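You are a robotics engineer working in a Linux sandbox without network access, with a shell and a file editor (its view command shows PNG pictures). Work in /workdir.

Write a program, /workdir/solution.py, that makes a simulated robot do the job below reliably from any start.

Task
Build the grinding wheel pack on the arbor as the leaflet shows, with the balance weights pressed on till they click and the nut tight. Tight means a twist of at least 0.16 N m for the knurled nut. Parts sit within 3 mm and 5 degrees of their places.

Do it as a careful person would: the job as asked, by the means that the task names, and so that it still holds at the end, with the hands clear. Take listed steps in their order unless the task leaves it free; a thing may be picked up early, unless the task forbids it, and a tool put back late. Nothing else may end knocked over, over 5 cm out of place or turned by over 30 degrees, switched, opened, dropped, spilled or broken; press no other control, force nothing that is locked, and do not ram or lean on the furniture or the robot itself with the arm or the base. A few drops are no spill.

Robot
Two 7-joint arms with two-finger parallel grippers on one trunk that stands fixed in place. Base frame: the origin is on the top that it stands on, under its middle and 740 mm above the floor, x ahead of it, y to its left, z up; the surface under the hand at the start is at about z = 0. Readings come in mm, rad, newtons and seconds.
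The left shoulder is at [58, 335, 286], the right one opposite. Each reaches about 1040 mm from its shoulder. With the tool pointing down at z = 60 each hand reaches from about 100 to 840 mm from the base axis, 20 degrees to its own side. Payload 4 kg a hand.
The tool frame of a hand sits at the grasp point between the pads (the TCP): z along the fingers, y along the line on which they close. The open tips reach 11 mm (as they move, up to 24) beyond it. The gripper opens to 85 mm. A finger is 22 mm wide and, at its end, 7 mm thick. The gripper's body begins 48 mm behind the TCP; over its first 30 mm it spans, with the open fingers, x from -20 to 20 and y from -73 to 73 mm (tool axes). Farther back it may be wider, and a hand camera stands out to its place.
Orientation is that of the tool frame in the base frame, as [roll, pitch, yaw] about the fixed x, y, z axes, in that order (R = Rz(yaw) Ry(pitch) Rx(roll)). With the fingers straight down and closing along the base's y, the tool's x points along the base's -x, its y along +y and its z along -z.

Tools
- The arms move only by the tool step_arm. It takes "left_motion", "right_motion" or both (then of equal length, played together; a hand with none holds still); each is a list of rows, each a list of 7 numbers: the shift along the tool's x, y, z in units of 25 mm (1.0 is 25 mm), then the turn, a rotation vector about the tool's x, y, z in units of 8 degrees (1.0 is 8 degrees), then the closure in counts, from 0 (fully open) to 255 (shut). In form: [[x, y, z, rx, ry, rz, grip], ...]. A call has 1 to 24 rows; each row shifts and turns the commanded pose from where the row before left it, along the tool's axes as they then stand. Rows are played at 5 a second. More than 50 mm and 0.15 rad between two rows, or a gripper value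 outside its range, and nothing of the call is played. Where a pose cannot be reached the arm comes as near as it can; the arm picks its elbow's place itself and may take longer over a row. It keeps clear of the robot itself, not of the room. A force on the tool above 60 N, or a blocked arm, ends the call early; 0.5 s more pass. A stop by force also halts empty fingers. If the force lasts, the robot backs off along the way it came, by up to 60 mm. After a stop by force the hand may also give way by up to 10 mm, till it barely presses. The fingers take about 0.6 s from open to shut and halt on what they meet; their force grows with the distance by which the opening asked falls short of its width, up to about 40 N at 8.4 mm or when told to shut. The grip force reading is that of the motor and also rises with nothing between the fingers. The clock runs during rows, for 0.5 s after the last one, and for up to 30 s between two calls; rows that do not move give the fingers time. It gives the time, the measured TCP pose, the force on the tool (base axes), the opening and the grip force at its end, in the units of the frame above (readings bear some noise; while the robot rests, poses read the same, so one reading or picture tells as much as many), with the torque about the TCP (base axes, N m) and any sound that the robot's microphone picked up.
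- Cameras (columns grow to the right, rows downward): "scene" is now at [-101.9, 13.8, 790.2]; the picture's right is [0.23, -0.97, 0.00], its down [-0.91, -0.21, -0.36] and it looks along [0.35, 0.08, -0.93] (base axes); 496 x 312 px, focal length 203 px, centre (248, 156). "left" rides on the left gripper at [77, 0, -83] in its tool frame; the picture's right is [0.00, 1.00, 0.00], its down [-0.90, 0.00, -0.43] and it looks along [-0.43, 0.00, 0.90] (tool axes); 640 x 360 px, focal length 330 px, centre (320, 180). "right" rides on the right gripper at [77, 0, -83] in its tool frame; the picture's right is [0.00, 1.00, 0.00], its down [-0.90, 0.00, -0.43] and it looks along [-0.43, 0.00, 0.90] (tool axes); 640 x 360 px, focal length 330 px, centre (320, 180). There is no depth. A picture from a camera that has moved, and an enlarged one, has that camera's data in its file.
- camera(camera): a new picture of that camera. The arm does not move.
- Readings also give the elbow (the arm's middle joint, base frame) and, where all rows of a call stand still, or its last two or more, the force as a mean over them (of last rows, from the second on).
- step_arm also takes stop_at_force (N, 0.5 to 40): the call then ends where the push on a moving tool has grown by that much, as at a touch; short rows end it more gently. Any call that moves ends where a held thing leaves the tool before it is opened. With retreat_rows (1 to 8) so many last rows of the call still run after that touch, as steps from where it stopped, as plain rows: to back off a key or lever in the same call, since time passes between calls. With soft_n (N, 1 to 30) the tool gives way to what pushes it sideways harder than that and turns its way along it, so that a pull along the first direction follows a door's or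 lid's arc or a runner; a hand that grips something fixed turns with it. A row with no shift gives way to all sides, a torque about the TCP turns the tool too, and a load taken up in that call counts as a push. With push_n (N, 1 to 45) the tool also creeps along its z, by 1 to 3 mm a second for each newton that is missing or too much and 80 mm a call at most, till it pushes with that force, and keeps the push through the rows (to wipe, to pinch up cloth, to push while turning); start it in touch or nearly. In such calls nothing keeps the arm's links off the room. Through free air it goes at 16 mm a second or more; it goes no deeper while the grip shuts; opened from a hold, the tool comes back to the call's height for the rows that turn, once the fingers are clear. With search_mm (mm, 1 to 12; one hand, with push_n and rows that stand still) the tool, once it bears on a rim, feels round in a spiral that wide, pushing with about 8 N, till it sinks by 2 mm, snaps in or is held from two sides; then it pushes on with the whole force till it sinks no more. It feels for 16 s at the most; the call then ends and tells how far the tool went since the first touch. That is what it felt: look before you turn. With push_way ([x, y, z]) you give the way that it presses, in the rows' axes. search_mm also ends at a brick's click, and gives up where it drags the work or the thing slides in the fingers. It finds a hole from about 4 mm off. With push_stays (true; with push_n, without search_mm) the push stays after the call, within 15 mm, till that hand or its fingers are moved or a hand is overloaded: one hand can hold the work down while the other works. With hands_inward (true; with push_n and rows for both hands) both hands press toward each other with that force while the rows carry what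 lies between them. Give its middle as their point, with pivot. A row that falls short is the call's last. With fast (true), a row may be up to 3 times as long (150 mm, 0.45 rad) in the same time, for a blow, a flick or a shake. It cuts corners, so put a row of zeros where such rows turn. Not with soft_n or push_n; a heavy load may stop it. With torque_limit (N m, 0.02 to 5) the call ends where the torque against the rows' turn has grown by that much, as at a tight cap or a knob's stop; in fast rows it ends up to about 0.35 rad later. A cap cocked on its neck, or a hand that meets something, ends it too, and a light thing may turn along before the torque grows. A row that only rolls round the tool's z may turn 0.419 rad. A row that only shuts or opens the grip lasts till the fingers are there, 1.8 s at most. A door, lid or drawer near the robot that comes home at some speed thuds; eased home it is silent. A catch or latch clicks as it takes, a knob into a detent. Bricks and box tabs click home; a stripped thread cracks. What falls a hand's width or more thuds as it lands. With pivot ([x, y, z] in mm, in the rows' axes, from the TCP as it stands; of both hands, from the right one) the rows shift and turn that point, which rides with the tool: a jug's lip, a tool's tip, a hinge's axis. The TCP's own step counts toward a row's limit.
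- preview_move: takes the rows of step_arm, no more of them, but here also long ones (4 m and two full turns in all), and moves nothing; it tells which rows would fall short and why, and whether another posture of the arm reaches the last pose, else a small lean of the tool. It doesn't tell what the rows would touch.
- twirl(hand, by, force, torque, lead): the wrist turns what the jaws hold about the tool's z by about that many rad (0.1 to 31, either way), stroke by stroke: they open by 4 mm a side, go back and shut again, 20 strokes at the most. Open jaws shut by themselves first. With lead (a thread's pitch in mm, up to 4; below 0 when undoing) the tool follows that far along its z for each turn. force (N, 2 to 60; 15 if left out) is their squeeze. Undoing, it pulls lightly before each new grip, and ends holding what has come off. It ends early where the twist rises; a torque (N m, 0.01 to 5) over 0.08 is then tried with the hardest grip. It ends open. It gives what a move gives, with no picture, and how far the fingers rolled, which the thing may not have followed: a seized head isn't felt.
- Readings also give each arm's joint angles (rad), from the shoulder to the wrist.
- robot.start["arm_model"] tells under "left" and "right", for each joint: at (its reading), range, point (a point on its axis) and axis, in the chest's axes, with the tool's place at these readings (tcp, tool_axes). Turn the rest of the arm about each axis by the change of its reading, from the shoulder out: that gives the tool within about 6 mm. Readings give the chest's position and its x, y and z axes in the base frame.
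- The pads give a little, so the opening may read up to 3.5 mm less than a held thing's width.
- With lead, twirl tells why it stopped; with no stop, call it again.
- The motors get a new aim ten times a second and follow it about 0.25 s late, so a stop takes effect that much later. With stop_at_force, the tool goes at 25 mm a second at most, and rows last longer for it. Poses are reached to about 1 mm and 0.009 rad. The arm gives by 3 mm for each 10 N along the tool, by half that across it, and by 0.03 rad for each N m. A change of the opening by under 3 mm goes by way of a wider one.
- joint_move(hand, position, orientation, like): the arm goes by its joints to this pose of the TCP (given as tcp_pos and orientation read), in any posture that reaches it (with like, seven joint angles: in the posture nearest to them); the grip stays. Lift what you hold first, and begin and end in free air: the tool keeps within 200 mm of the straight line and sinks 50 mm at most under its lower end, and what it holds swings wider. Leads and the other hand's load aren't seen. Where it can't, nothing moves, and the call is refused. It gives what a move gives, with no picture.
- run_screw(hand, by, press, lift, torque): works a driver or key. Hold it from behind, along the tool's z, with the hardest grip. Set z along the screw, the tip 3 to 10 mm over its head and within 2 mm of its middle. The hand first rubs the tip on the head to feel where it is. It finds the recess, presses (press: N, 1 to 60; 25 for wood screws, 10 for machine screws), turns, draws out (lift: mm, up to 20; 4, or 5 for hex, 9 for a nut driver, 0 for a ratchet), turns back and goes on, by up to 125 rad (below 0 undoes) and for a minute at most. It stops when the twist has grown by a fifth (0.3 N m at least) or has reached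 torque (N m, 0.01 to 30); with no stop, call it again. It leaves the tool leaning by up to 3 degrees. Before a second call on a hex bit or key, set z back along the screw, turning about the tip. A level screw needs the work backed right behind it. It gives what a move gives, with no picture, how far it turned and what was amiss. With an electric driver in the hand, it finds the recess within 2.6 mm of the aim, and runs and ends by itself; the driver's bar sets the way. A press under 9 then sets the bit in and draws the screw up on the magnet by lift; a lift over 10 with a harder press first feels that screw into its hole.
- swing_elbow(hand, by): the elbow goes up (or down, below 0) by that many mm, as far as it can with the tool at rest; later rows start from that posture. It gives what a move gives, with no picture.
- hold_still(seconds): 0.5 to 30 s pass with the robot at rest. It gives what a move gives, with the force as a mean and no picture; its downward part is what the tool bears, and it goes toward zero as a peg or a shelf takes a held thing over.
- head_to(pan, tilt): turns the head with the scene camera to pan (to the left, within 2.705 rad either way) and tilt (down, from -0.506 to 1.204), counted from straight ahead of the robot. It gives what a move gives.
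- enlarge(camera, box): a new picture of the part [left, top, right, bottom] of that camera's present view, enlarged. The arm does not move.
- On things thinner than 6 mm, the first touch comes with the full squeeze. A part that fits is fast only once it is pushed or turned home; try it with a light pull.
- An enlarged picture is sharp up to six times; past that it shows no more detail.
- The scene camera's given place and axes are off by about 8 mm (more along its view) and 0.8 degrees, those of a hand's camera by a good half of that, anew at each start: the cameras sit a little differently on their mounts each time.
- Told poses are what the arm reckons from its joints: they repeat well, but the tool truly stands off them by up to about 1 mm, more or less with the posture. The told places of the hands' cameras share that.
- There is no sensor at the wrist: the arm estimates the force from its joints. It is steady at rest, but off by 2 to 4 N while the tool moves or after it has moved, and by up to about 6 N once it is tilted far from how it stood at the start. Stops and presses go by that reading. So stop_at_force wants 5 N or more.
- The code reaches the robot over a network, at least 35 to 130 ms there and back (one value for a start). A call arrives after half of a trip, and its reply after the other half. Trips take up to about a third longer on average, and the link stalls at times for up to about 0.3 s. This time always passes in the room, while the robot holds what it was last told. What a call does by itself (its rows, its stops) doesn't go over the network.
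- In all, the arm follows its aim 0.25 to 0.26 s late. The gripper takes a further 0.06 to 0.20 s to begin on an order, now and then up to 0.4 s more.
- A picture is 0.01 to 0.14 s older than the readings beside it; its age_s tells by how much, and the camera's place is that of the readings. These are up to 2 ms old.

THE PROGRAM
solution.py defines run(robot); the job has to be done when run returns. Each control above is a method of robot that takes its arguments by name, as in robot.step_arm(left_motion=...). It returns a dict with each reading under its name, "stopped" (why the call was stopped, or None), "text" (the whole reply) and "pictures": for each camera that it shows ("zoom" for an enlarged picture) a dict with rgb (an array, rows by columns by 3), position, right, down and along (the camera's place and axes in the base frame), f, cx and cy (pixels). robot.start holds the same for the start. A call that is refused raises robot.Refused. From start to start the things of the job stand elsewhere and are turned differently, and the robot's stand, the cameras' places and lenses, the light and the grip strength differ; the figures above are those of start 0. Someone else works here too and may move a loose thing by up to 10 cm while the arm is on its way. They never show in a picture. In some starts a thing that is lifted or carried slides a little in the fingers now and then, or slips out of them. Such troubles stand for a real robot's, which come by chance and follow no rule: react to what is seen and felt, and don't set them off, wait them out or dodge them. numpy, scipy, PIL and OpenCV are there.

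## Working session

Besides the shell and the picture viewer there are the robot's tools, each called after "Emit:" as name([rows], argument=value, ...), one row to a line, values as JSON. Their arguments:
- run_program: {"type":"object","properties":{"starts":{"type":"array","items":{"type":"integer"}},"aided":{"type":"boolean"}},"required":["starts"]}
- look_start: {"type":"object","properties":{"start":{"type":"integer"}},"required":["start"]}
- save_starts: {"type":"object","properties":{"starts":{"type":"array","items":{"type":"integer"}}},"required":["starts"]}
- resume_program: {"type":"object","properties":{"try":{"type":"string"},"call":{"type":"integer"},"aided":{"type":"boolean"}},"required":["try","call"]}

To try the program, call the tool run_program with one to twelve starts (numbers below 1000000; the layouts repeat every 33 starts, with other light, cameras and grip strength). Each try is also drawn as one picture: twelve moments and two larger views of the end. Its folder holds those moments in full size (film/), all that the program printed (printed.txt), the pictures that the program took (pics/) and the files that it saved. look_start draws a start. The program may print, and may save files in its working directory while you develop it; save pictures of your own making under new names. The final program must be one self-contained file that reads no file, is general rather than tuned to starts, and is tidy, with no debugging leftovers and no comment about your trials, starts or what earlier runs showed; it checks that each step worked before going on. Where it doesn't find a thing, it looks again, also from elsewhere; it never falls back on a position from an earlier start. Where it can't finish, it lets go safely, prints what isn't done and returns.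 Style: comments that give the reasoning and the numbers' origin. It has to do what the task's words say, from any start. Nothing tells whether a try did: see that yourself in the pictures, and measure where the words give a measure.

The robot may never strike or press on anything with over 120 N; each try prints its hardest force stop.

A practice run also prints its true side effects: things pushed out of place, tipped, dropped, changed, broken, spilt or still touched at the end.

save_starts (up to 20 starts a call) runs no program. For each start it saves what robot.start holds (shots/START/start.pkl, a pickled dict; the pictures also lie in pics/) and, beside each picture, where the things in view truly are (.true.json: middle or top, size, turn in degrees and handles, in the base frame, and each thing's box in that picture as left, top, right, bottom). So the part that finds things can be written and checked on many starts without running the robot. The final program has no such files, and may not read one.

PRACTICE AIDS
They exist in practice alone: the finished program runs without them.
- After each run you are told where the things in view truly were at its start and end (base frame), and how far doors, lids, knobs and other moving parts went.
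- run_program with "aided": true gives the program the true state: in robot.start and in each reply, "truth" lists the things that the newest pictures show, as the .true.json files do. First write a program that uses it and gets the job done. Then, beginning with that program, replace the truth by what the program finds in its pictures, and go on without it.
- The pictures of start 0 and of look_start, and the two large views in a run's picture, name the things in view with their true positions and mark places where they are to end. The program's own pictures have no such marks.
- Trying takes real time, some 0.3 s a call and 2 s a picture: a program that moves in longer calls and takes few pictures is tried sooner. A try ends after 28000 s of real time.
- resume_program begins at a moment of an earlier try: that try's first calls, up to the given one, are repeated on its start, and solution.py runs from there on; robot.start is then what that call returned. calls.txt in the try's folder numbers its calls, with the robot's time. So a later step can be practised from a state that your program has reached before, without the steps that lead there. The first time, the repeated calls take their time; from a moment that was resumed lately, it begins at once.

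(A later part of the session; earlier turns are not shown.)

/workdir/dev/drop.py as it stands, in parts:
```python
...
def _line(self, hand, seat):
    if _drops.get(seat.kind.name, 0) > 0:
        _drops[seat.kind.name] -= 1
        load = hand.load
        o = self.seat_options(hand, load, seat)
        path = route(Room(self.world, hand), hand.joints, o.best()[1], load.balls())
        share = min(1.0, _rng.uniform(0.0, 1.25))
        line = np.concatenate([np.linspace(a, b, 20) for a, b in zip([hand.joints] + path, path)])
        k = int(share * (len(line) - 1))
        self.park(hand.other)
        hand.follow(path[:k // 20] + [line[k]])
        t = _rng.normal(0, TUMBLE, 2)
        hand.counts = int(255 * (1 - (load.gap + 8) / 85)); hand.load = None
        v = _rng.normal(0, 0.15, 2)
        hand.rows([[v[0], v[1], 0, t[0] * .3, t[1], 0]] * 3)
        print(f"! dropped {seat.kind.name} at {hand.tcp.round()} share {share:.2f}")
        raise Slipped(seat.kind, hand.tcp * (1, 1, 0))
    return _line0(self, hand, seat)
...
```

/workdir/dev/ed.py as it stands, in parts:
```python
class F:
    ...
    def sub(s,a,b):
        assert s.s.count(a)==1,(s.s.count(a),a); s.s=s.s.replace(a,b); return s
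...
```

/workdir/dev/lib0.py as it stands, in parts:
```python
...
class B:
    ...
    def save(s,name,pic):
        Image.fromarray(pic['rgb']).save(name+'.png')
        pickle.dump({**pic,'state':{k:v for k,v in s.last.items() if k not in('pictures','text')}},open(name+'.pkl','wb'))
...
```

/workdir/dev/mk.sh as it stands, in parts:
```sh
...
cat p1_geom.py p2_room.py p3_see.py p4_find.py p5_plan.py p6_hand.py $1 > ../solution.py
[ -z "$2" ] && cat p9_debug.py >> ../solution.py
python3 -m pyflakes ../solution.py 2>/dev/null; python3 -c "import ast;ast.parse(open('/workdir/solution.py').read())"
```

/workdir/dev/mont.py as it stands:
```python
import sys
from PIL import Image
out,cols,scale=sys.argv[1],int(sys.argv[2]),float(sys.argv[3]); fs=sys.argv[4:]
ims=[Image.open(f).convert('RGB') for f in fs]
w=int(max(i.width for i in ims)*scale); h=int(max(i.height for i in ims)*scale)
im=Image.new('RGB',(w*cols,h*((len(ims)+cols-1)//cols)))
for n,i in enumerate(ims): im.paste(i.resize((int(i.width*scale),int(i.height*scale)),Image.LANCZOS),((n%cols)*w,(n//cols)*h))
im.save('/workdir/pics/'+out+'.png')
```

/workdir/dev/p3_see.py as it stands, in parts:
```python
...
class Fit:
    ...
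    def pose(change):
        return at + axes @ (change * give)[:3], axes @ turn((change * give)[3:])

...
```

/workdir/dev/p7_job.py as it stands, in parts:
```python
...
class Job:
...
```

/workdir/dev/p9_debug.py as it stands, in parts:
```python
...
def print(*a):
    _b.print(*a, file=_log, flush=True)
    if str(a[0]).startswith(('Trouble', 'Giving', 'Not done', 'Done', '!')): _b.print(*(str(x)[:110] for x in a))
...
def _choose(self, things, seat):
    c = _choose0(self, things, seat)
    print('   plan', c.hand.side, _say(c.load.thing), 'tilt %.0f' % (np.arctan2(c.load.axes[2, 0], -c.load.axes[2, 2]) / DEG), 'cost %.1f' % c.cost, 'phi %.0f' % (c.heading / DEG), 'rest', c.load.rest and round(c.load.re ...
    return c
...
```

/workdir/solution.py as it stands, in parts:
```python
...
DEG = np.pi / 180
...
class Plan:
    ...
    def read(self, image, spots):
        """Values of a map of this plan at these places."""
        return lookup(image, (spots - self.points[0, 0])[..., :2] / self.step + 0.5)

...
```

```bash
cd /workdir && sed -i 's/share = min(1.0, _rng.uniform(0.0, 1.25))/share = min(1.0, _rng.uniform(0.0, SHARE))/' dev/drop.py && cat > dev/mkdrop.sh <<'E'
#!/bin/bash
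cd /workdir; dev/mk.sh p7_job.py; echo -e "\nDROPS = $1\nTUMBLE = ${2:-0.4}\nSHARE = ${3:-0.2}" >> solution.py; cat dev/drop.py >> solution.py
E
cat >> dev/p9_debug.py <<'E'
_hc0 = has_colour
def has_colour(view, thing, table):
    ok = _hc0(view, thing, table)
    if not ok: print('   wrong colour')
    return ok
_survey0 = Job.survey
def _survey(self):
    _survey0(self)
    print('   world', self.world.arbor, 'front %.1f' % (self.world.front / DEG), 'leaflet', np.array(self.world.leaflet), 'mounts', [round(h.mount.support, 2) for h in self.hands])
Job.survey = _survey
E
python3 - <<'E'
exec(open('/workdir/dev/ed.py').read())
with F('p9_debug.py') as f:
    f.sub("'ready' * int(c.ready))","'gap', c.load.gap, c.load.spare, 'ready' * int(c.ready))")
E
dev/mkdrop.sh "{'balance weight':2,'knurled nut':2}" 0.5 0.2
```

```text
(no output)
```

Emit:
run_program(starts=[21,22,23,24])

```text
start 21: the program ran to its end; ended at 3986 s after 2654 calls; force stops 0; side effects: none; picture: runs/027_start21/film.png
truly, at the start (base frame, mm): back flange middle [475.0, 169.0, 5.0], turned 35.0 degrees; abrasive wheel middle [329.0, 35.0, 7.0], turned 101.0 degrees; spacer ring middle [750.0, -108.0, 5.0], turned 121.0 degrees; abrasive wheel middle [713.0, 82.0, 7.0], turned 135.0 degrees; spacer ring middle [615.0, 116.0, 5.0], turned 89.0 degrees; abrasive wheel middle [711.0, 197.0, 7.0], turned 9.0 degrees; balance flange middle [344.0, -69.0, 9.0], turned -5.0 degrees; balance weight middle [477.0, -51.0, 7.0], turned -11.0 degrees; balance weight middle [423.0, 91.0, 7.0], turned -135.0 degrees; knurled nut middle [873.0, 137.0, 15.0], turned 45.0 degrees; leaflet middle [494.0, -283.0, 133.0], turned 171.0 degrees
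truly, at the end (base frame, mm): abrasive wheel middle [520.0, 20.0, 58.0], turned -4.0 degrees; abrasive wheel middle [520.0, 20.0, 80.0], turned 119.0 degrees; spacer ring middle [520.0, 20.0, 91.0], turned 120.0 degrees; abrasive wheel middle [711.0, 197.0, 7.0], turned 9.0 degrees; balance flange middle [344.0, -69.0, 9.0], turned -5.0 degrees; balance weight middle [477.0, -51.0, 7.0], turned -11.0 degrees; balance weight middle [188.0, -151.0, 7.0], turned -30.0 degrees; balance weight middle [423.0, 91.0, 7.0], turned -135.0 degrees; knurled nut middle [873.0, 137.0, 15.0], turned 45.0 degrees
Trouble: no cream wheel is to be seen.
Trouble: no cream wheel is to be seen.
Trouble: no cream wheel is to be seen.
Trouble: no cream wheel is to be seen.
Trouble: no cream wheel is to be seen.
Trouble: no cream wheel is to be seen.
Trouble: no cream wheel is to be seen.
Trouble: no cream wheel is to be seen.
Trouble: no cream wheel is to be seen.
Trouble: no cream wheel is to be seen.
Giving up: no cream wheel is to be seen.
Not done: put on the cream wheel; put on the balance flange; press on a balance weight; press on a balance wei

start 22: the program ran to its end; ended at 418 s after 386 calls; force stops 0; side effects: none; picture: runs/027_start22/film.png
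truly, at the start (base frame, mm): back flange middle [248.0, 335.0, 5.0], turned 76.0 degrees; abrasive wheel middle [355.0, -409.0, 7.0], turned 86.0 degrees; spacer ring middle [104.0, 36.0, 5.0], turned 39.0 degrees; abrasive wheel middle [153.0, 200.0, 7.0], turned 68.0 degrees; spacer ring middle [329.0, -320.0, 5.0], turned 47.0 degrees; abrasive wheel middle [383.0, -65.0, 7.0], turned 82.0 degrees; balance flange middle [204.0, -203.0, 9.0], turned -88.0 degrees; balance weight middle [393.0, -190.0, 7.0], turned 146.0 degrees; knurled nut middle [186.0, 18.0, 15.0], turned 83.0 degrees; leaflet middle [589.0, -124.0, 133.0], turned -94.0 degrees
truly, at the end (base frame, mm): abrasive wheel middle [280.0, -80.0, 58.0], turned 116.0 degrees; abrasive wheel middle [280.0, -80.0, 80.0], turned 78.0 degrees; abrasive wheel middle [280.0, -80.0, 102.0], turned 89.0 degrees; balance flange middle [280.0, -80.0, 117.0], turned -95.0 degrees; balance weight middle [293.0, -61.0, 125.0], turned 42.0 degrees; balance weight middle [345.0, 31.0, 7.0], turned 27.0 degrees; balance weight middle [184.0, -352.0, 7.0], turned -42.0 degrees; knurled nut middle [186.0, 18.0, 15.0], turned 83.0 degrees
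Trouble: the back flange is not between the fingers.
! dropped balance weight at [316.  17. 114.] share 0.18
Trouble: the balance weight slipped out of the fingers.
! dropped balance weight at [ 403. -188.   99.] share 0.02
Trouble: the balance weight slipped out of the fingers.
Trouble: the balance weight did not click.
Trouble: the balance weight missed its pin.
Trouble: the balance weight missed its pin.
Trouble: the balance weight missed its pin.
Trouble: the balance weight can't be seated as it is held.
Trouble: the balance weight missed its pin.
Trouble: the balance weight missed its pin.
Trouble: the balance weight missed its pin.
Giving up: the balance weight missed its pin.
Not done: press on a balance weight; press on a balance weight; press on a balance weight; put on the knurled

start 23: the program ran to its end; ended at 850 s after 525 calls; force stops 0; side effects: none; picture: runs/027_start23/film.png
truly, at the start (base frame, mm): back flange middle [387.0, 36.0, 5.0], turned 169.0 degrees; abrasive wheel middle [787.0, -3.0, 7.0], turned 86.0 degrees; spacer ring middle [501.0, -205.0, 5.0], turned -140.0 degrees; abrasive wheel middle [248.0, 24.0, 7.0], turned 41.0 degrees; spacer ring middle [582.0, 80.0, 5.0], turned 98.0 degrees; abrasive wheel middle [451.0, -44.0, 7.0], turned -83.0 degrees; balance flange middle [709.0, -226.0, 9.0], turned 80.0 degrees; balance weight middle [899.0, 29.0, 7.0], turned 138.0 degrees; balance weight middle [457.0, -119.0, 7.0], turned 164.0 degrees; balance weight middle [521.0, -113.0, 7.0], turned -135.0 degrees; knurled nut middle [524.0, 88.0, 15.0], turned -111.0 degrees; leaflet middle [494.0, 264.0, 133.0], turned 6.0 degrees
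truly, at the end (base frame, mm): back flange middle [580.0, -20.0, 47.0], turned 94.0 degrees; abrasive wheel middle [580.0, -20.0, 58.0], turned 85.0 degrees; abrasive wheel middle [580.0, -20.0, 80.0], turned -49.0 degrees; spacer ring middle [580.0, -20.0, 91.0], turned 143.0 degrees; abrasive wheel middle [580.0, -20.0, 102.0], turned -114.0 degrees; balance flange middle [580.0, -20.0, 117.0], turned 118.0 degrees; balance weight middle [580.0, -42.0, 125.0], turned -146.0 degrees; balance weight middle [600.0, -9.0, 125.0], turned 59.0 degrees; balance weight middle [561.0, -8.0, 125.0], turned -90.0 degrees; knurled nut middle [580.0, -20.0, 134.0], turned -64.0 degrees
! dropped balance weight at [507. -65. 106.] share 0.15
Trouble: the balance weight slipped out of the fingers.
! dropped balance weight at [ 614. -138.  103.] share 0.15
Trouble: the balance weight slipped out of the fingers.
! dropped knurled nut at [535.  93. 120.] share 0.08
Trouble: the knurled nut slipped out of the fingers.
! dropped knurled nut at [474.  28. 129.] share 0.20
Trouble: the knurled nut slipped out of the fingers.
Done: the pack is built and its nut is tight.

start 24: the program ran to its end; ended at 1111 s after 778 calls; force stops 0; side effects: none; picture: runs/027_start24/film.png
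truly, at the start (base frame, mm): back flange middle [508.0, 71.0, 5.0], turned 103.0 degrees; abrasive wheel middle [607.0, 93.0, 7.0], turned -171.0 degrees; spacer ring middle [409.0, -127.0, 5.0], turned 31.0 degrees; abrasive wheel middle [322.0, -111.0, 7.0], turned 1.0 degrees; spacer ring middle [885.0, -78.0, 5.0], turned -57.0 degrees; abrasive wheel middle [375.0, -7.0, 7.0], turned -6.0 degrees; balance flange middle [578.0, -206.0, 9.0], turned 52.0 degrees; balance weight middle [666.0, -158.0, 7.0], turned 82.0 degrees; balance weight middle [863.0, 32.0, 7.0], turned 9.0 degrees; balance weight middle [718.0, 76.0, 7.0], turned 137.0 degrees; knurled nut middle [471.0, -39.0, 15.0], turned 32.0 degrees; leaflet middle [486.0, 280.0, 133.0], turned -8.0 degrees
truly, at the end (base frame, mm): abrasive wheel middle [580.0, -20.0, 58.0], turned -141.0 degrees; abrasive wheel middle [580.0, -20.0, 80.0], turned -103.0 degrees; abrasive wheel middle [580.0, -20.0, 102.0], turned 39.0 degrees; balance flange middle [580.0, -20.0, 117.0], turned 121.0 degrees; balance weight middle [599.0, -8.0, 125.0], turned 98.0 degrees; balance weight middle [580.0, -43.0, 125.0], turned 94.0 degrees; balance weight middle [560.0, -9.0, 125.0], turned -162.0 degrees; knurled nut middle [580.0, -20.0, 134.0], turned -35.0 degrees
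! dropped balance weight at [824.  37. 103.] share 0.09
Trouble: the balance weight slipped out of the fingers.
! dropped balance weight at [751.   4. 123.] share 0.08
Trouble: the balance weight slipped out of the fingers.
Trouble: no balance weight is to be seen.
! dropped knurled nut at [467. -44. 114.] share 0.05
Trouble: the knurled nut slipped out of the fingers.
! dropped knurled nut at [463. -43. 114.] share 0.05
Trouble: the knurled nut slipped out of the fingers.
Trouble: the knurled nut is not between the fingers.
Done: the pack is built and its nut is tight.
```

```bash
cd /workdir; grep -n -m14 -A2 "pose.*cream" runs/027_start21/log.txt | cut -c1-200 | head -14; echo; awk '/did not click/{print NR}' runs/027_start22/log.txt; grep -v "^  #" runs/027_start22/log.txt | awk '/dropped/{f=1} f' | cut -c1-190 | head -60
```

```text
142:   pose048 sup 0.44 n 207 cream wheel mid [710.96 197.07   6.5 ] floor 0.0 lean 0 head 0 spin 180 from [711.5  197.05   6.5 ] reach 17
143:   pose049 sup 0.13 n 53 cream wheel mid [711.25 197.4   29.22] floor -0.0 lean 89 head -61 spin 0 from [710.96 197.07   6.5 ] reach 4
144-   plan right cream wheel mid [711.15 196.89   6.5 ] floor 0.0 lean 0 head 0 spin 0 tilt 35 cost -0.6 phi 30 rest None gap 58.3 14.0 ready
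145-  #146 199.1 step_arm r  [679.0, 178.7, 97.6] F[-1.8, 0.3, -2.1] T-0.03 gap 72.3/0.0  
146:   pose050 sup 0.44 n 209 cream wheel mid [710.91 196.9    6.5 ] floor -0.0 lean 0 head 0 spin 180 from [711.15 196.89   6.5 ] reach 17
147:   pose051 sup 0.11 n 53 cream wheel mid [711.11 197.23  29.24] floor -0.0 lean 89 head -61 spin 0 from [710.91 196.9    6.5 ] reach 4
148-   plan right cream wheel mid [710.81 196.73   6.5 ] floor 0.0 lean 0 head 0 spin 0 tilt 35 cost -0.6 phi 30 rest None gap 58.3 14.0 ready
149-  #150 206.2 step_arm r  [679.0, 178.7, 97.6] F[-1.6, 1.0, -2.0] T-0.08 gap 72.3/0.1  
150:   pose052 sup 0.24 n 64 cream wheel mid [707.48 194.47  22.85] floor -6.5 lean 89 head -41 spin 0 from [710.81 196.73   6.5 ] reach 17
151-  #153 213.0 joint_move r  [699.4, 80.3, 108.0] F[-0.1, -0.4, -1.1] T-0.04 gap 72.3/0.1  dq 0.01
152-  #154 216.7 joint_move r  [711.1, 53.3, 232.5] F[1.5, -0.5, -2.1] T0.34 gap 72.3/0.0  dq 0.02
153:   pose053 sup 0.21 n 89 cream wheel mid [581.9   57.11  25.92] floor -3.7 lean 85 head -119 spin -0 from [590.54  82.94   6.5 ] reach 33
154:   pose054 sup 0.12 n 65 cream wheel mid [676.03 400.96  29.42] floor 0.0 lean 87 head -178 spin -0 from [703.05 441.77   6.5 ] reach 33
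155:   pose055 sup 0.04 n 76 cream wheel mid [858.04 399.39  29.39] floor -0.0 lean 88 head -21 spin 0 from [839.47 417.78   6.5 ] reach 33

273
! dropped balance weight at [316.  17. 114.] share 0.18
Trouble: the balance weight slipped out of the fingers.
   scan left [279.8  -79.29  -0.  ] [('balance w', 195, -352, 3.0), ('balance w', 390, -199, 3.0), ('balance w', 393, -189, 3.0), ('balance w', 184, -339, 3.0), ('knurled n', 186, 18, 3.0)]
   plan left balance weight mid [ 389.9  -199.25    7.  ] floor 0.0 lean 0 head 0 spin 0 tilt 25 cost 10.3 phi 255 rest None gap 12.0 14.0 
   pose074 sup 0.99 n 33 balance weight mid [ 393.17 -188.18    7.  ] floor -0.0 lean 0 head 0 spin -0 from [ 389.9  -199.25    7.  ] reach 18
   pose075 sup 0.95 n 32 balance weight mid [ 393.15 -188.45    7.  ] floor 0.0 lean 0 head 0 spin -0 from [ 393.17 -188.18    7.  ] reach 4
   plan left balance weight mid [ 393.15 -188.45    7.  ] floor 0.0 lean 0 head 0 spin -0 tilt 25 cost 1.0 phi 255 rest None gap 12.0 14.0 ready
   fit076 sup 0.95 at [ 393.41 -188.91    6.81] moved [ 0.26 -0.46 -0.19] turned [-0.05  0.02 -0.  ]
   fit077 sup 0.92 at [ 392.31 -188.04   68.88] moved [-0.87  0.21 -0.72] turned [ 0.22  0.01 -0.  ]
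! dropped balance weight at [ 403. -188.   99.] share 0.02
Trouble: the balance weight slipped out of the fingers.
   scan left [279.8  -79.29  -0.  ] [('balance w', 195, -352, 3.0), ('balance w', 184, -339, 3.0), ('knurled n', 186, 18, 3.0), ('balance w', 343, -173, 8.0), ('balance w', 256, 17, 8.0)]
   plan left balance weight mid [ 342.64 -173.17    7.  ] floor 0.0 lean 0 head 0 spin 0 tilt 25 cost 7.4 phi 210 rest None gap 12.0 14.0 
   pose078 sup 0.97 n 33 balance weight mid [ 343.26 -174.08    7.  ] floor 0.0 lean 0 head 0 spin 0 from [ 342.64 -173.17    7.  ] reach 18
   pose079 sup 0.85 n 33 balance weight mid [ 343.25 -174.11    7.  ] floor 0.0 lean 0 head 0 spin 0 from [ 343.26 -174.08    7.  ] reach 4
   plan left balance weight mid [ 343.25 -174.11    7.  ] floor 0.0 lean 0 head 0 spin 0 tilt 25 cost 2.2 phi 210 rest None gap 12.0 14.0 ready
   fit080 sup 0.91 at [ 343.23 -174.44    6.9 ] moved [-0.02 -0.33 -0.1 ] turned [0.   0.03 0.  ]
   fit081 sup 0.56 at [ 343.23 -174.18   70.37] moved [ 0.15 -0.2   0.37] turned [ 0.68  0.87 -0.  ]
   fit082 sup 0.82 at [307.48 -31.2  145.9 ] moved [ 0.49  0.02 -0.37] turned [ 0.19  0.23 -0.  ]
   fit083 sup 0.77 at [279.3  -79.22  -0.94] moved [-0.5   0.07 -0.94] turned [0.14 0.07 0.25]
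   fit084 sup 0.68 at [290.68 -60.21 138.96] moved [-0.33  0.03 -0.67] turned [-0.22 -1.27 -0.  ]
   fit085 sup 0.80 at [290.48 -59.3  131.14] moved [ 0.26 -0.04 -0.26] turned [ 0.09  0.21 -0.  ]
   fit086 sup 0.85 at [292.16 -58.7  116.95] moved [ 0.3   0.55 -0.96] turned [ 0.02  1.71 -0.  ]
Trouble: the balance weight did not click.
   plan left balance weight mid [255.59  16.76   7.  ] floor 0.0 lean 0 head 0 spin 0 tilt 25 cost 7.5 phi 240 rest None gap 12.0 14.0 
   pose087 sup 0.99 n 33 balance weight mid [255.95  16.56   7.  ] floor 0.0 lean 0 head 0 spin -0 from [255.59  16.76   7.  ] reach 18
   pose088 sup 0.94 n 33 balance weight mid [255.92  16.52   7.  ] floor 0.0 lean 0 head 0 spin 0 from [255.95  16.56   7.  ] reach 4
   plan left balance weight mid [255.92  16.52   7.  ] floor 0.0 lean 0 head 0 spin 0 tilt 25 cost 2.5 phi 240 rest None gap 12.0 14.0 ready
   fit089 sup 0.95 at [255.98  16.45   6.91] moved [ 0.05 -0.08 -0.09] turned [-0.02  0.04  0.  ]
   fit090 sup 0.67 at [256.29  16.84  69.12] moved [ 0.62 -0.11 -0.99] turned [-0.29  0.71  0.  ]
   fit091 sup 0.62 at [306.46 -31.42 145.67] moved [-0.03  0.4  -0.29] turned [-0.    1.39  0.  ]
   fit092 sup 0.73 at [279.63 -79.51  -0.52] moved [ 0.33 -0.29 -0.52] turned [0.11 0.07 0.45]
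   fit093 sup 0.80 at [292.39 -59.15 138.46] moved [ 0.56  0.36 -1.32] turned [-0.05  0.11  0.  ]
   fit094 sup 0.65 at [290.43 -59.75 131.25] moved [-0.02 -0.2  -0.99] turned [ 0.36 -1.35  0.  ]
   fit095 sup 0.58 at [290.71 -59.43 130.36] moved [-0.3   0.08 -1.27] turned [-0.22 -0.28 -0.  ]
   fit096 sup 0.70 at [291.77 -59.35 131.42] moved [ 0.02  0.1  -0.24] turned [-0.54 -0.46 -0.  ]
Trouble: the balance weight missed its pin.
   fit097 sup 0.82 at [307.55 -31.01 144.53] moved [ 0.5   0.25 -0.89] turned [ 0.56  0.74 -0.  ]
   fit098 sup 0.73 at [279.3  -79.06  -1.06] moved [-0.33  0.46 -1.06] turned [ 0.08  0.14 -0.55]
   fit099 sup 0.59 at [290.91 -60.35 139.67] moved [-0.22  0.09 -0.93] turned [ 0.05 -1.17  0.  ]
   fit100 sup 0.79 at [291.11 -59.06 131.48] moved [-0.02  0.05 -0.33] turned [-0.92 -0.04 -0.  ]
   fit101 sup 0.92 at [292.04 -58.75 131.18] moved [ 0.07  0.17 -0.62] turned [-0.26  0.23  0.  ]
Trouble: the balance weight missed its pin.
   fit102 sup 0.64 at [307.17 -30.7  144.61] moved [ 0.1   0.49 -1.2 ] turned [ 0.1   1.44 -0.  ]
   fit103 sup 0.73 at [279.54 -78.97  -0.86] moved [ 0.24  0.08 -0.86] turned [ 0.07  0.11 -1.23]
   fit104 sup 0.92 at [291.53 -60.66 139.7 ] moved [ 0.25 -0.25 -0.74] turned [ 0.34 -1.57  0.  ]
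   fit105 sup 0.85 at [292.45 -58.51 131.35] moved [ 0.08  0.12 -0.46] turned [ 0.13  0.23 -0.  ]
   fit106 sup 0.55 at [291.68 -59.54 130.98] moved [-0.29  0.03 -0.82] turned [-0.03 -0.08 -0.  ]
   fit107 sup 0.71 at [292.01 -58.97 131.25] moved [ 0.27  0.28 -0.48] turned [-0.29 -0.05 -0.  ]
Trouble: the balance weight missed its pin.
Trouble: the balance weight can't be seated as it is held.
   fit108 sup 0.95 at [356.13  56.34  79.05] moved [ 0.08  0.01 -0.25] turned [-0.08  0.1   0.  ]
   plan left balance weight mid [344.57  33.96   7.  ] floor 0.0 lean 0 head 0 spin -0 tilt 25 cost 1.4 phi 240 rest None gap 12.0 14.0 ready
   pose109 sup 0.97 n 33 balance weight mid [344.77  32.87   7.  ] floor 0.0 lean 0 head 0 spin -0 from [344.57  33.96   7.  ] reach 18
   pose110 sup 0.89 n 33 balance weight mid [344.75  32.87   7.  ] floor 0.0 lean 0 head 0 spin -0 from [344.77  32.87   7.  ] reach 4
   plan left balance weight mid [344.75  32.87   7.  ] floor 0.0 lean 0 head 0 spin -0 tilt 25 cost 1.4 phi 240 rest None gap 12.0 14.0 ready
   fit111 sup 0.98 at [344.82  32.86   6.92] moved [ 0.07 -0.01 -0.08] turned [0.01 0.03 0.  ]
   fit112 sup 0.57 at [344.47  33.32  68.96] moved [ 0.15  0.26 -0.95] turned [ 0.42  0.38 -0.  ]
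   fit113 sup 0.62 at [307.17 -31.46 144.7 ] moved [ 0.19  0.23 -1.24] turned [-0.14  0.11  0.  ]
   fit114 sup 0.72 at [279.83 -79.74  -0.6 ] moved [ 0.29 -0.77 -0.6 ] turned [-0.01  0.08 -1.83]
```

```bash
cd /workdir && sed -n 255,275p runs/027_start22/log.txt | cut -c1-260; python3 dev/mont.py m 3 0.7 runs/027_start21/fit048.jpg runs/027_start21/fit049.jpg runs/027_start22/fit079.jpg runs/027_start22/fit085.jpg runs/027_start22/fit086.jpg runs/027_start22/fit096.jpg
```

```text
  #264 294.8 step_arm l  [346.2, -172.7, 99.6] F[-0.4, 2.5, -1.4] T0.18 gap 12.0/30.6  
   fit081 sup 0.56 at [ 343.23 -174.18   70.37] moved [ 0.15 -0.2   0.37] turned [ 0.68  0.87 -0.  ]
  #266 297.3 joint_move l  [309.3, -28.4, 175.8] F[0.1, -0.9, -2.4] T0.07 gap 12.0/30.8  dq 0.04
   fit082 sup 0.82 at [307.48 -31.2  145.9 ] moved [ 0.49  0.02 -0.37] turned [ 0.19  0.23 -0.  ]
   fit083 sup 0.77 at [279.3  -79.22  -0.94] moved [-0.5   0.07 -0.94] turned [0.14 0.07 0.25]
  #269 298.6 step_arm l  [293.1, -57.1, 169.1] F[0.2, 0.8, -1.1] T0.05 gap 12.0/30.7  
   fit084 sup 0.68 at [290.68 -60.21 138.96] moved [-0.33  0.03 -0.67] turned [-0.22 -1.27 -0.  ]
  #271 299.5 step_arm l  [292.3, -56.7, 161.0] F[-0.7, 1.8, 0.2] T0.08 gap 12.0/31.1  
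   fit085 sup 0.80 at [290.48 -59.3  131.14] moved [ 0.26 -0.04 -0.26] turned [ 0.09  0.21 -0.  ]
  #273 303.4 step_arm l {'stop_at_force': 7} [293.4, -56.5, 147.5] F[-1.9, 1.0, 0.3] T0.18 gap 12.0/30.7 {'stopped': 'row 16 (left hand): force'} 
  #274 305.1 step_arm l {'stop_at_force': 10} [293.6, -56.5, 147.5] F[-1.8, 0.8, 1.6] T0.15 gap 12.0/31.0 {'stopped': 'row 5 (left hand): force'} 
   fit086 sup 0.85 at [292.16 -58.7  116.95] moved [ 0.3   0.55 -0.96] turned [ 0.02  1.71 -0.  ]
  #276 306.1 step_arm l  [292.7, -56.6, 147.4] F[-1.8, 0.2, 0.0] T0.21 gap 26.0/0.1  
  #277 307.0 step_arm l  [292.8, -56.1, 167.3] F[-0.7, 0.4, -0.8] T-0.03 gap 26.0/0.1  
  #278 308.2 step_arm l  [292.8, -56.1, 167.3] F[-0.7, -0.2, -1.1] T-0.05 gap 0.0/35.1  
  #279 311.4 step_arm l {'stop_at_force': 14} [293.6, -56.3, 157.8] F[-2.9, 1.2, 1.1] T0.15 gap 0.0/33.8 {'stopped': 'row 13 (left hand): force'} 
  #280 313.9 step_arm l {'stop_at_force': 20} [294.4, -56.0, 157.6] F[-2.3, 2.4, 1.6] T0.16 gap 0.0/33.6 {'stopped': 'row 10 (left hand): force'} 
  #281 316.9 step_arm l {'stop_at_force': 28} [297.4, -54.8, 156.8] F[-2.5, 1.8, 2.2] T0.11 gap 0.0/33.8 {'stopped': 'row 13 (left hand): force'} 
Trouble: the balance weight did not click.
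  #282 318.5 step_arm l  [297.3, -54.6, 156.7] F[-0.8, -1.4, -2.0] T0.01 gap 14.0/0.0  
  #283 320.1 step_arm l  [297.4, -55.3, 196.1] F[-0.7, 0.2, -1.9] T0.09 gap 14.0/0.1  
```

View /workdir/pics/m.png

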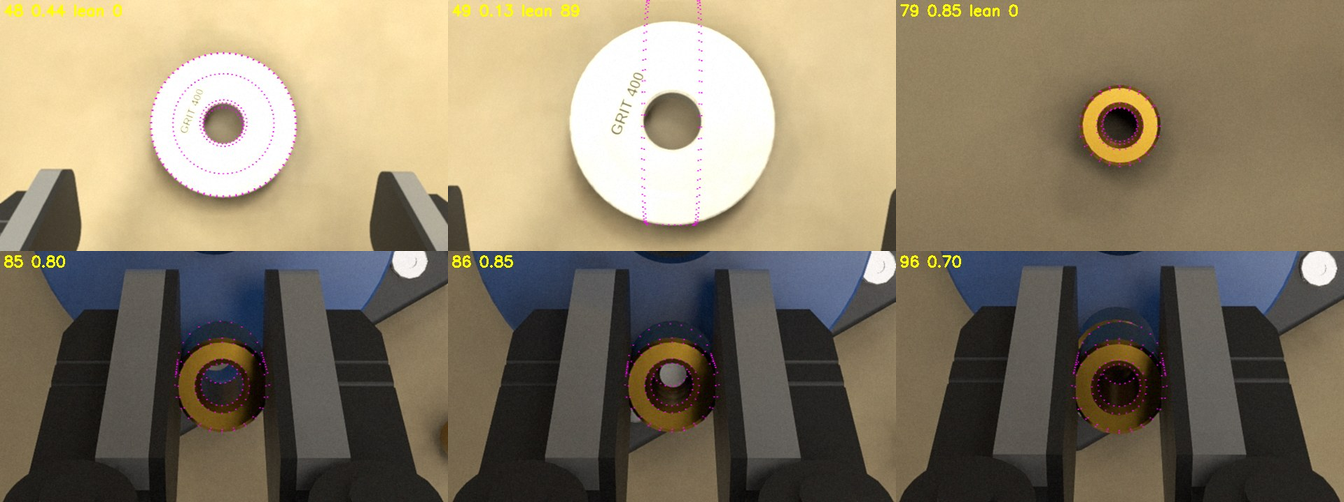

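```bash
cd /workdir && for s in 23 24; do echo == $s; awk '/dropped/{f=1} f' runs/027_start$s/log.txt | grep -E "plan.*ready|heard|Trouble|dropped|Next" | sed -E 's/F\[[^]]*\]//; s/floor [-0-9.]+ //; s/spin [-0-9]+ //' | cut -c1-170; done; ls runs/027_start22 | grep -v fit; grep -c heard runs/025*/log.txt
```

```text
== 23
! dropped balance weight at [507. -65. 106.] share 0.15
Trouble: the balance weight slipped out of the fingers.
   plan right balance weight mid [ 560.3  -149.63    6.  ] lean 90 head -67 tilt 55 cost -2.8 phi 0 rest 0.0 gap 12.0 14.0 ready
   plan right balance weight mid [ 579.74 -149.51    7.  ] lean 0 head 0 tilt 45 cost 2.7 phi 60 rest None gap 12.0 14.0 ready
   plan right balance weight mid [ 580.21 -149.03    7.  ] lean 0 head 0 tilt 35 cost 1.5 phi 60 rest None gap 12.0 14.0 ready
! dropped balance weight at [ 614. -138.  103.] share 0.15
Trouble: the balance weight slipped out of the fingers.
   plan right balance weight mid [ 681.79 -123.54    7.  ] lean 0 head 0 tilt 25 cost 1.5 phi 45 rest None gap 12.0 14.0 ready
  #285 337.7 step_arm r {'stop_at_force': 10} [557.8, -6.4, 147.4]  T0.12 gap 12.2/24.0 {'stopped': 'row 10 (right hand): force', 'heard': 'snap'} 
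Next: press on a balance weight.
   plan right balance weight mid [897.82  29.37   7.  ] lean 0 head 0 tilt 45 cost 2.9 phi 15 rest None gap 12.0 14.0 ready
  #308 367.7 step_arm r {'stop_at_force': 10} [579.1, -51.0, 146.0]  T-0.17 gap 12.2/20.9 {'stopped': 'row 11 (right hand): force', 'heard': 'snap'} 
Next: press on a balance weight.
   plan right balance weight mid [ 455.47 -118.      7.  ] lean 0 head 0 tilt 25 cost 2.4 phi 135 rest None gap 12.0 14.0 ready
  #333 395.9 step_arm r {'stop_at_force': 7} [597.7, -10.0, 145.9]  T0.03 gap 12.2/23.4 {'stopped': 'row 16 (right hand): force', 'heard': 'snap'} 
Next: put on the knurled nut.
   plan right knurled nut mid [523.64  89.23  15.  ] lean 0 head 0 tilt 0 cost 3.0 phi 75 rest None gap 32.0 14.0 ready
  #349 413.3 step_arm r  [535.0, 93.2, 120.1]  T0.0 gap 40.3/0.1 {'heard': 'thud'} 
! dropped knurled nut at [535.  93. 120.] share 0.08
Trouble: the knurled nut slipped out of the fingers.
   plan left knurled nut mid [582.64  45.51  15.  ] lean 180 head 0 tilt -150 cost -0.6 phi 90 rest -180 gap 32.0 8.0 ready
   plan left knurled nut mid [647.25  92.36  15.  ] lean 180 head 0 tilt 145 cost -1.8 phi 195 rest 90 gap 32.0 14.0 ready
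   plan left knurled nut mid [449.97  10.66  15.32] lean 79 head 45 tilt 55 cost -1.8 phi 0 rest 0.0 gap 32.0 14.0 ready
   plan left knurled nut mid [454.36  14.46  15.  ] lean 0 head 0 tilt 0 cost 2.8 phi 300 rest None gap 32.0 14.0 ready
  #432 547.5 step_arm l  [474.1, 27.7, 129.3]  T-0.19 gap 40.3/0.1 {'heard': 'thud'} 
! dropped knurled nut at [474.  28. 129.] share 0.20
Trouble: the knurled nut slipped out of the fingers.
   plan left knurled nut mid [422.84   0.79  15.  ] lean 180 head 0 tilt 145 cost -1.4 phi 150 rest 90 gap 32.0 14.0 ready
   plan left knurled nut mid [417.24 -63.12  15.94] lean 91 head -120 tilt 55 cost -2.4 phi 0 rest 0.0 gap 32.0 14.0 ready
   plan left knurled nut mid [416.32 -62.6   15.  ] lean 0 head 0 tilt 0 cost 2.8 phi 270 rest None gap 32.0 14.0 ready
Next: tighten the knurled nut.
== 24
! dropped balance weight at [824.  37. 103.] share 0.09
Trouble: the balance weight slipped out of the fingers.
   plan right balance weight mid [790.03   1.27   6.1 ] lean 89 head 45 tilt -125 cost -2.6 phi 180 rest 180 gap 12.0 14.0 ready
   plan right balance weight mid [749.81 -21.19   7.  ] lean 0 head 0 tilt 45 cost 2.9 phi 45 rest None gap 12.0 14.0 ready
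   plan right balance weight mid [749.19 -21.79   7.  ] lean 0 head 0 tilt 35 cost 1.7 phi 45 rest None gap 12.0 14.0 ready
! dropped balance weight at [751.   4. 123.] share 0.08
Trouble: the balance weight slipped out of the fingers.
   plan left balance weight mid [718.36  75.96   7.  ] lean 0 head 0 tilt 25 cost 2.7 phi 270 rest None gap 12.0 14.0 ready
  #289 384.1 step_arm l {'stop_at_force': 10} [557.6, -7.9, 147.3]  T-0.06 gap 12.0/34.9 {'stopped': 'row 11 (left hand): force', 'heard': 'snap'} 
Next: press on a balance weight.
   plan right balance weight mid [762.26  73.58   6.11] lean 89 head 85 tilt -125 cost -1.6 phi 180 rest 180 gap 12.0 14.0 ready
   plan right balance weight mid [727.12  64.51   7.  ] lean 0 head 0 tilt 45 cost 3.1 phi 75 rest None gap 12.0 14.0 ready
   plan right balance weight mid [726.69  63.52   7.  ] lean 0 head 0 tilt 35 cost 2.3 phi 75 rest None gap 12.0 14.0 ready
  #345 450.3 step_arm r {'stop_at_force': 7} [580.4, -50.9, 145.6]  T-0.07 gap 12.0/31.6 {'stopped': 'row 15 (right hand): force', 'heard': 'snap'} 
Next: press on a balance weight.
Trouble: no balance weight is to be seen.
   plan right balance weight mid [ 665.08 -157.57    7.  ] lean 0 head 0 tilt 35 cost -0.2 phi 15 rest None gap 12.0 14.0 ready
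  #614 702.7 step_arm r {'stop_at_force': 7} [592.7, -11.9, 146.1]  T0.1 gap 12.0/39.1 {'stopped': 'row 16 (right hand): force', 'heard': 'snap'} 
Next: put on the knurled nut.
   plan right knurled nut mid [470.36 -39.27  15.  ] lean 0 head 0 tilt 0 cost 3.1 phi 60 rest None gap 32.0 14.0 ready
! dropped knurled nut at [467. -44. 114.] share 0.05
Trouble: the knurled nut slipped out of the fingers.
   plan right knurled nut mid [472.85 -42.7   15.  ] lean 0 head 0 tilt 0 cost 3.4 phi 150 rest None gap 32.0 14.0 ready
! dropped knurled nut at [463. -43. 114.] share 0.05
Trouble: the knurled nut slipped out of the fingers.
   plan right knurled nut mid [460.63  14.68  17.5 ] lean 180 head 0 tilt 145 cost -1.8 phi 210 rest 90 gap 32.0 14.0 ready
   plan left knurled nut mid [431.99  67.83  19.48] lean 89 head -163 tilt 90 cost -1.6 phi 0 rest 90 gap 30.0 8.0 ready
Trouble: the knurled nut is not between the fingers.
   plan left knurled nut mid [431.99  67.83  19.48] lean 89 head -163 tilt 90 cost -1.6 phi 0 rest 90 gap 30.0 8.0 ready
   plan left knurled nut mid [432.7  65.3  15.6] lean 90 head 15 tilt 90 cost -1.3 phi 0 rest 90 gap 30.0 8.0 ready
   plan left knurled nut mid [405.67 -19.97  15.76] lean 91 head 44 tilt 55 cost -2.7 phi 0 rest 0.0 gap 32.0 14.0 ready
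   plan left knurled nut mid [409.4  -20.08  15.  ] lean 0 head 0 tilt 0 cost 2.8 phi 315 rest None gap 32.0 14.0 ready
Next: tighten the knurled nut.
calls.txt
film
film.png
log.txt
pics
printed.txt
solution.py
runs/025_start10/log.txt:3
runs/025_start11/log.txt:3
runs/025_start12/log.txt:3
runs/025_start13/log.txt:3
runs/025_start14/log.txt:0
runs/025_start15/log.txt:3
runs/025_start16/log.txt:3
runs/025_start17/log.txt:3
runs/025_start18/log.txt:3
runs/025_start7/log.txt:3
runs/025_start8/log.txt:4
runs/025_start9/log.txt:0
```

```bash
cd /workdir && python3 - <<'E'
import pickle,numpy as np
from PIL import Image
import re,glob
fs=[]
for s,ns in ((22,(75,79,88)),):
    for n in ns: fs.append(f'runs/027_start{s}/fit{n:03d}.pkl')
for s in (23,24):
    for l in open(f'runs/027_start{s}/log.txt'):
        m=re.match(r'\s+pose(\d+) sup ([\d.]+) n \d+ balance weight.*lean (\d+).*reach 4$',l)
        if m and float(m[2])>.6: fs.append(f'runs/027_start{s}/fit{m[1]}.pkl')
print([f[9:] for f in fs])
ims=[Image.fromarray(pickle.load(open(f,'rb'))['rgb']).crop((220,80,420,280)) for f in fs]
im=Image.new('RGB',(200*7,200*((len(ims)+6)//7)))
for i,x in enumerate(ims): im.paste(x,(i%7*200,i//7*200))
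im.save('pics/m.png')
E
```

```text
['start22/fit075.pkl', 'start22/fit079.pkl', 'start22/fit088.pkl', 'start23/fit066.pkl', 'start23/fit070.pkl', 'start23/fit072.pkl', 'start23/fit076.pkl', 'start23/fit080.pkl', 'start23/fit089.pkl', 'start23/fit097.pkl', 'start24/fit070.pkl', 'start24/fit074.pkl', 'start24/fit076.pkl', 'start24/fit080.pkl', 'start24/fit086.pkl', 'start24/fit095.pkl', 'start24/fit097.pkl', 'start24/fit101.pkl', 'start24/fit118.pkl', 'start24/fit135.pkl', 'start24/fit143.pkl', 'start24/fit152.pkl', 'start24/fit162.pkl']
```

View /workdir/pics/m.png

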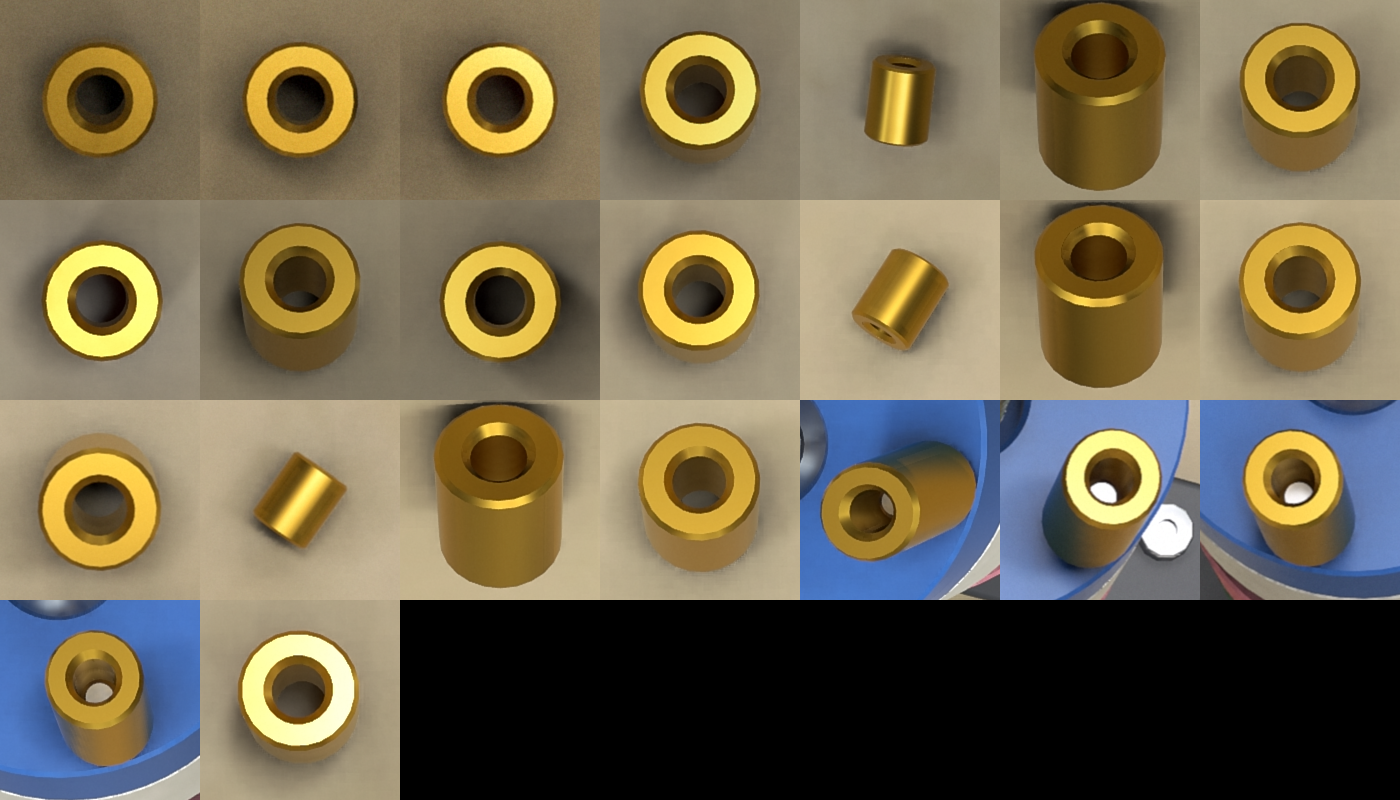

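```bash
cd /workdir && cat dev/mkx.py dev/resume_lib.py; cat dev/x5.py | head -40; sed -n 270,278p runs/027_start22/calls.txt | cut -c1-200; grep -E "world|Next: press" -A0 runs/027_start22/log.txt; python3 -c "
import json;print(json.dumps(json.load(open('shots/22/pics/000_scene.true.json')))[:900])"
```

```text
import pickle, sys
exec(open('/workdir/dev/tl.py').read())
s=pickle.load(open(f'/workdir/shots/{sys.argv[1]}/start.pkl','rb'))
d={k:s[k] for k in ('arm_model','chest position')}
m={}
for side in SIDES:
    f=fit_mount(s['pictures'][side], s[side+'_finger_gap']); m[side]=(f.at.tolist(), f.axes.tolist())
src=''.join(open('/workdir/dev/'+f).read() for f in ('p1_geom.py','p2_room.py','p3_see.py','p4_find.py','p5_plan.py','p6_hand.py','p7_job.py','p9_debug.py','resume_lib.py'))
open('/workdir/solution.py','w').write(src+'\nSTART='+repr(d)+'\nMOUNT='+repr(m)+'\n'+open('/workdir/dev/'+sys.argv[2]).read())

def resumed(robot):
    st = dict(robot.start); st.update(START)
    hs = []
    link = Link(robot)
    for side in SIDES:
        h = Hand.__new__(Hand); h.link, h.side = link, side
        h.arm = Arm(st['arm_model'][side], st['chest position']); h.home = PARK * h.arm.sign; h.refused = []; h.load = None
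        h.counts = int(round(255 * (1 - min(h.gap, 85) / 85)))
        h.mount = Fit(np.array(MOUNT[side][0]), np.array(MOUNT[side][1]), 1.0)
        h.lens = link('camera', camera=side)['pictures'][side]
        hs.append(h)
    hs[0].other, hs[1].other = hs[1], hs[0]
    job = Job.__new__(Job); job.link, job.hands = link, hs
    return job
import numpy as np
def run(robot):
    H = HAND
    def nut():
        r = robot.camera(camera=H)
        return [t.get('yaw') for t in r.get('truth', []) if 'nut' in t['name']][0]
    def rot(deg, n=1, g=255, **k):
        r = robot.step_arm(**{H + '_motion': [[0,0,0,0,0,deg/8,g]] * n}, **k)
        return r
    def tw(**k):
        r = robot.twirl(hand=H, **k); print(k, r['stopped'], r.get('fingers rolled'), r.get('strokes'), r.get('heard'), '->', nut())
    print(nut())
    tw(by=1.0, torque=0.2); tw(by=1.0, torque=0.24); tw(by=1.0, torque=0.3, lead=1.75); tw(by=1.0, torque=0.5, force=60)
    for rate in (6, 20):
        rot(0, g=120); rot(-20, 3, g=120); rot(0); r = rot(rate, 60 // rate); print(rate, r[H + '_wrist_torque'], r[H + '_grasp_force'], nut())
    rot(0, g=120)
    tw(by=-0.8, torque=0.3, force=60, lead=-1.75)
    rot(0, g=120); rot(-20, 3, g=120); rot(0); r = rot(2, 24);  r = rot(2, 24); print('slow', r[H + '_grasp_force'], nut())
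    rot(0, g=120); rot(-20, 3, g=120); rot(0); r = rot(20, 3); print('fast', r[H + '_grasp_force'], nut())
    rot(0, g=120)
    tw(by=1.0, torque=0.2)
270 298.7 s enlarge
271 299.5 s step_arm
272 299.5 s enlarge
273 303.4 s step_arm
274 305.1 s step_arm
275 305.1 s enlarge
276 306.1 s step_arm
277 307.0 s step_arm
278 308.2 s step_arm
   world [280.06 -81.79   0.  ] front 180.0 leaflet [ 591.26 -124.67   -0.06] mounts [np.float64(0.9), np.float64(0.9)]
--
Next: press on a balance weight.
{"time_s": 0.0, "things": [{"name": "back flange", "centre": [248.0, 335.0, 5.0], "size": [44.0, 44.0, 9.0], "yaw": 76.0, "tilt": 0, "foot_top_z": [0.0, 9.0], "box": [126, 217, 139, 229]}, {"name": "abrasive wheel", "centre": [355.0, -409.0, 7.0], "size": [58.0, 58.0, 13.0], "yaw": 86.0, "tilt": 0, "foot_top_z": [0.0, 13.0], "box": [284, 145, 296, 156]}, {"name": "spacer ring", "centre": [104.0, 36.0, 5.0], "size": [36.0, 36.0, 9.0], "yaw": 39.0, "tilt": 0, "foot_top_z": [0.0, 9.0], "box": [210, 228, 219, 238]}, {"name": "abrasive wheel", "centre": [153.0, 200.0, 7.0], "size": [58.0, 58.0, 13.0], "yaw": 68.0, "tilt": 0, "foot_top_z": [0.0, 13.0], "box": [162, 227, 178, 243]}, {"name": "spacer ring", "centre": [329.0, -320.0, 5.0], "size": [36.0, 36.0, 9.0], "yaw": 47.0, "tilt": 0, "foot_top_z": [0.0, 9.0], "box": [272, 157, 279, 164]}, {"name": "abrasive wheel", "centre": [383.0, -65.0, 
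```

```bash
cd /workdir && cat > solution.py <<'E'
def run(robot):
    print(robot.start.get('heard'), robot.start['text'][:300])
    for cam in ('left', 'scene'):
        r = robot.camera(camera=cam)
        print(r.get('heard'), [(t['centre'], t['yaw'], t['tilt']) for t in r.get('truth', []) if 'weight' in t['name']])
E
```

```text
(no output)
```

Emit:
resume_program(try="027_start22", call=274, aided=true)

```text
start 22: the program ran to its end; ended at 305 s after 2 calls; force stops 0; side effects: pack weight1 is still touched; picture: runs/028_start22/film.png
truly, at the start (base frame, mm): back flange middle [248.0, 335.0, 5.0], turned 76.0 degrees; abrasive wheel middle [355.0, -409.0, 7.0], turned 86.0 degrees; spacer ring middle [104.0, 36.0, 5.0], turned 39.0 degrees; abrasive wheel middle [153.0, 200.0, 7.0], turned 68.0 degrees; spacer ring middle [329.0, -320.0, 5.0], turned 47.0 degrees; abrasive wheel middle [383.0, -65.0, 7.0], turned 82.0 degrees; balance flange middle [204.0, -203.0, 9.0], turned -88.0 degrees; balance weight middle [393.0, -190.0, 7.0], turned 146.0 degrees; knurled nut middle [186.0, 18.0, 15.0], turned 83.0 degrees; leaflet middle [589.0, -124.0, 133.0], turned -94.0 degrees
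truly, at the end (base frame, mm): abrasive wheel middle [280.0, -80.0, 58.0], turned 117.0 degrees; abrasive wheel middle [280.0, -80.0, 80.0], turned 82.0 degrees; abrasive wheel middle [280.0, -80.0, 102.0], turned 97.0 degrees; balance flange middle [280.0, -80.0, 117.0], turned -90.0 degrees; balance weight middle [292.0, -60.0, 125.0], turned 42.0 degrees; balance weight middle [256.0, 16.0, 7.0], turned 28.0 degrees; balance weight middle [184.0, -352.0, 7.0], turned -42.0 degrees; knurled nut middle [186.0, 18.0, 15.0], turned 83.0 degrees; leaflet middle [589.0, -124.0, 133.0], turned -94.0 degrees
None time_s: 305.1
left_tcp_pos: [293.7, -56.4, 147.4]
left_orientation: [3.131, -0.434, -2.086]
left_contact_force: [-1.8, 0.8, 1.6]
left_wrist_torque: [-0.02, -0.16, 0.15]
left_finger_gap: 12.0
left_grasp_force: 31.3
left_joint angles: [0.709, 0.482, -0.038, 1.916, -0.62, 0.752, 1.806]
left_elbow: [211
None [([292.0, -60.0, 125.0], 42.0, 179), ([256.0, 16.0, 7.0], 28.0, 0)]
None [([292.0, -60.0, 125.0], 42.0, 179), ([256.0, 16.0, 7.0], 28.0, 0)]
```

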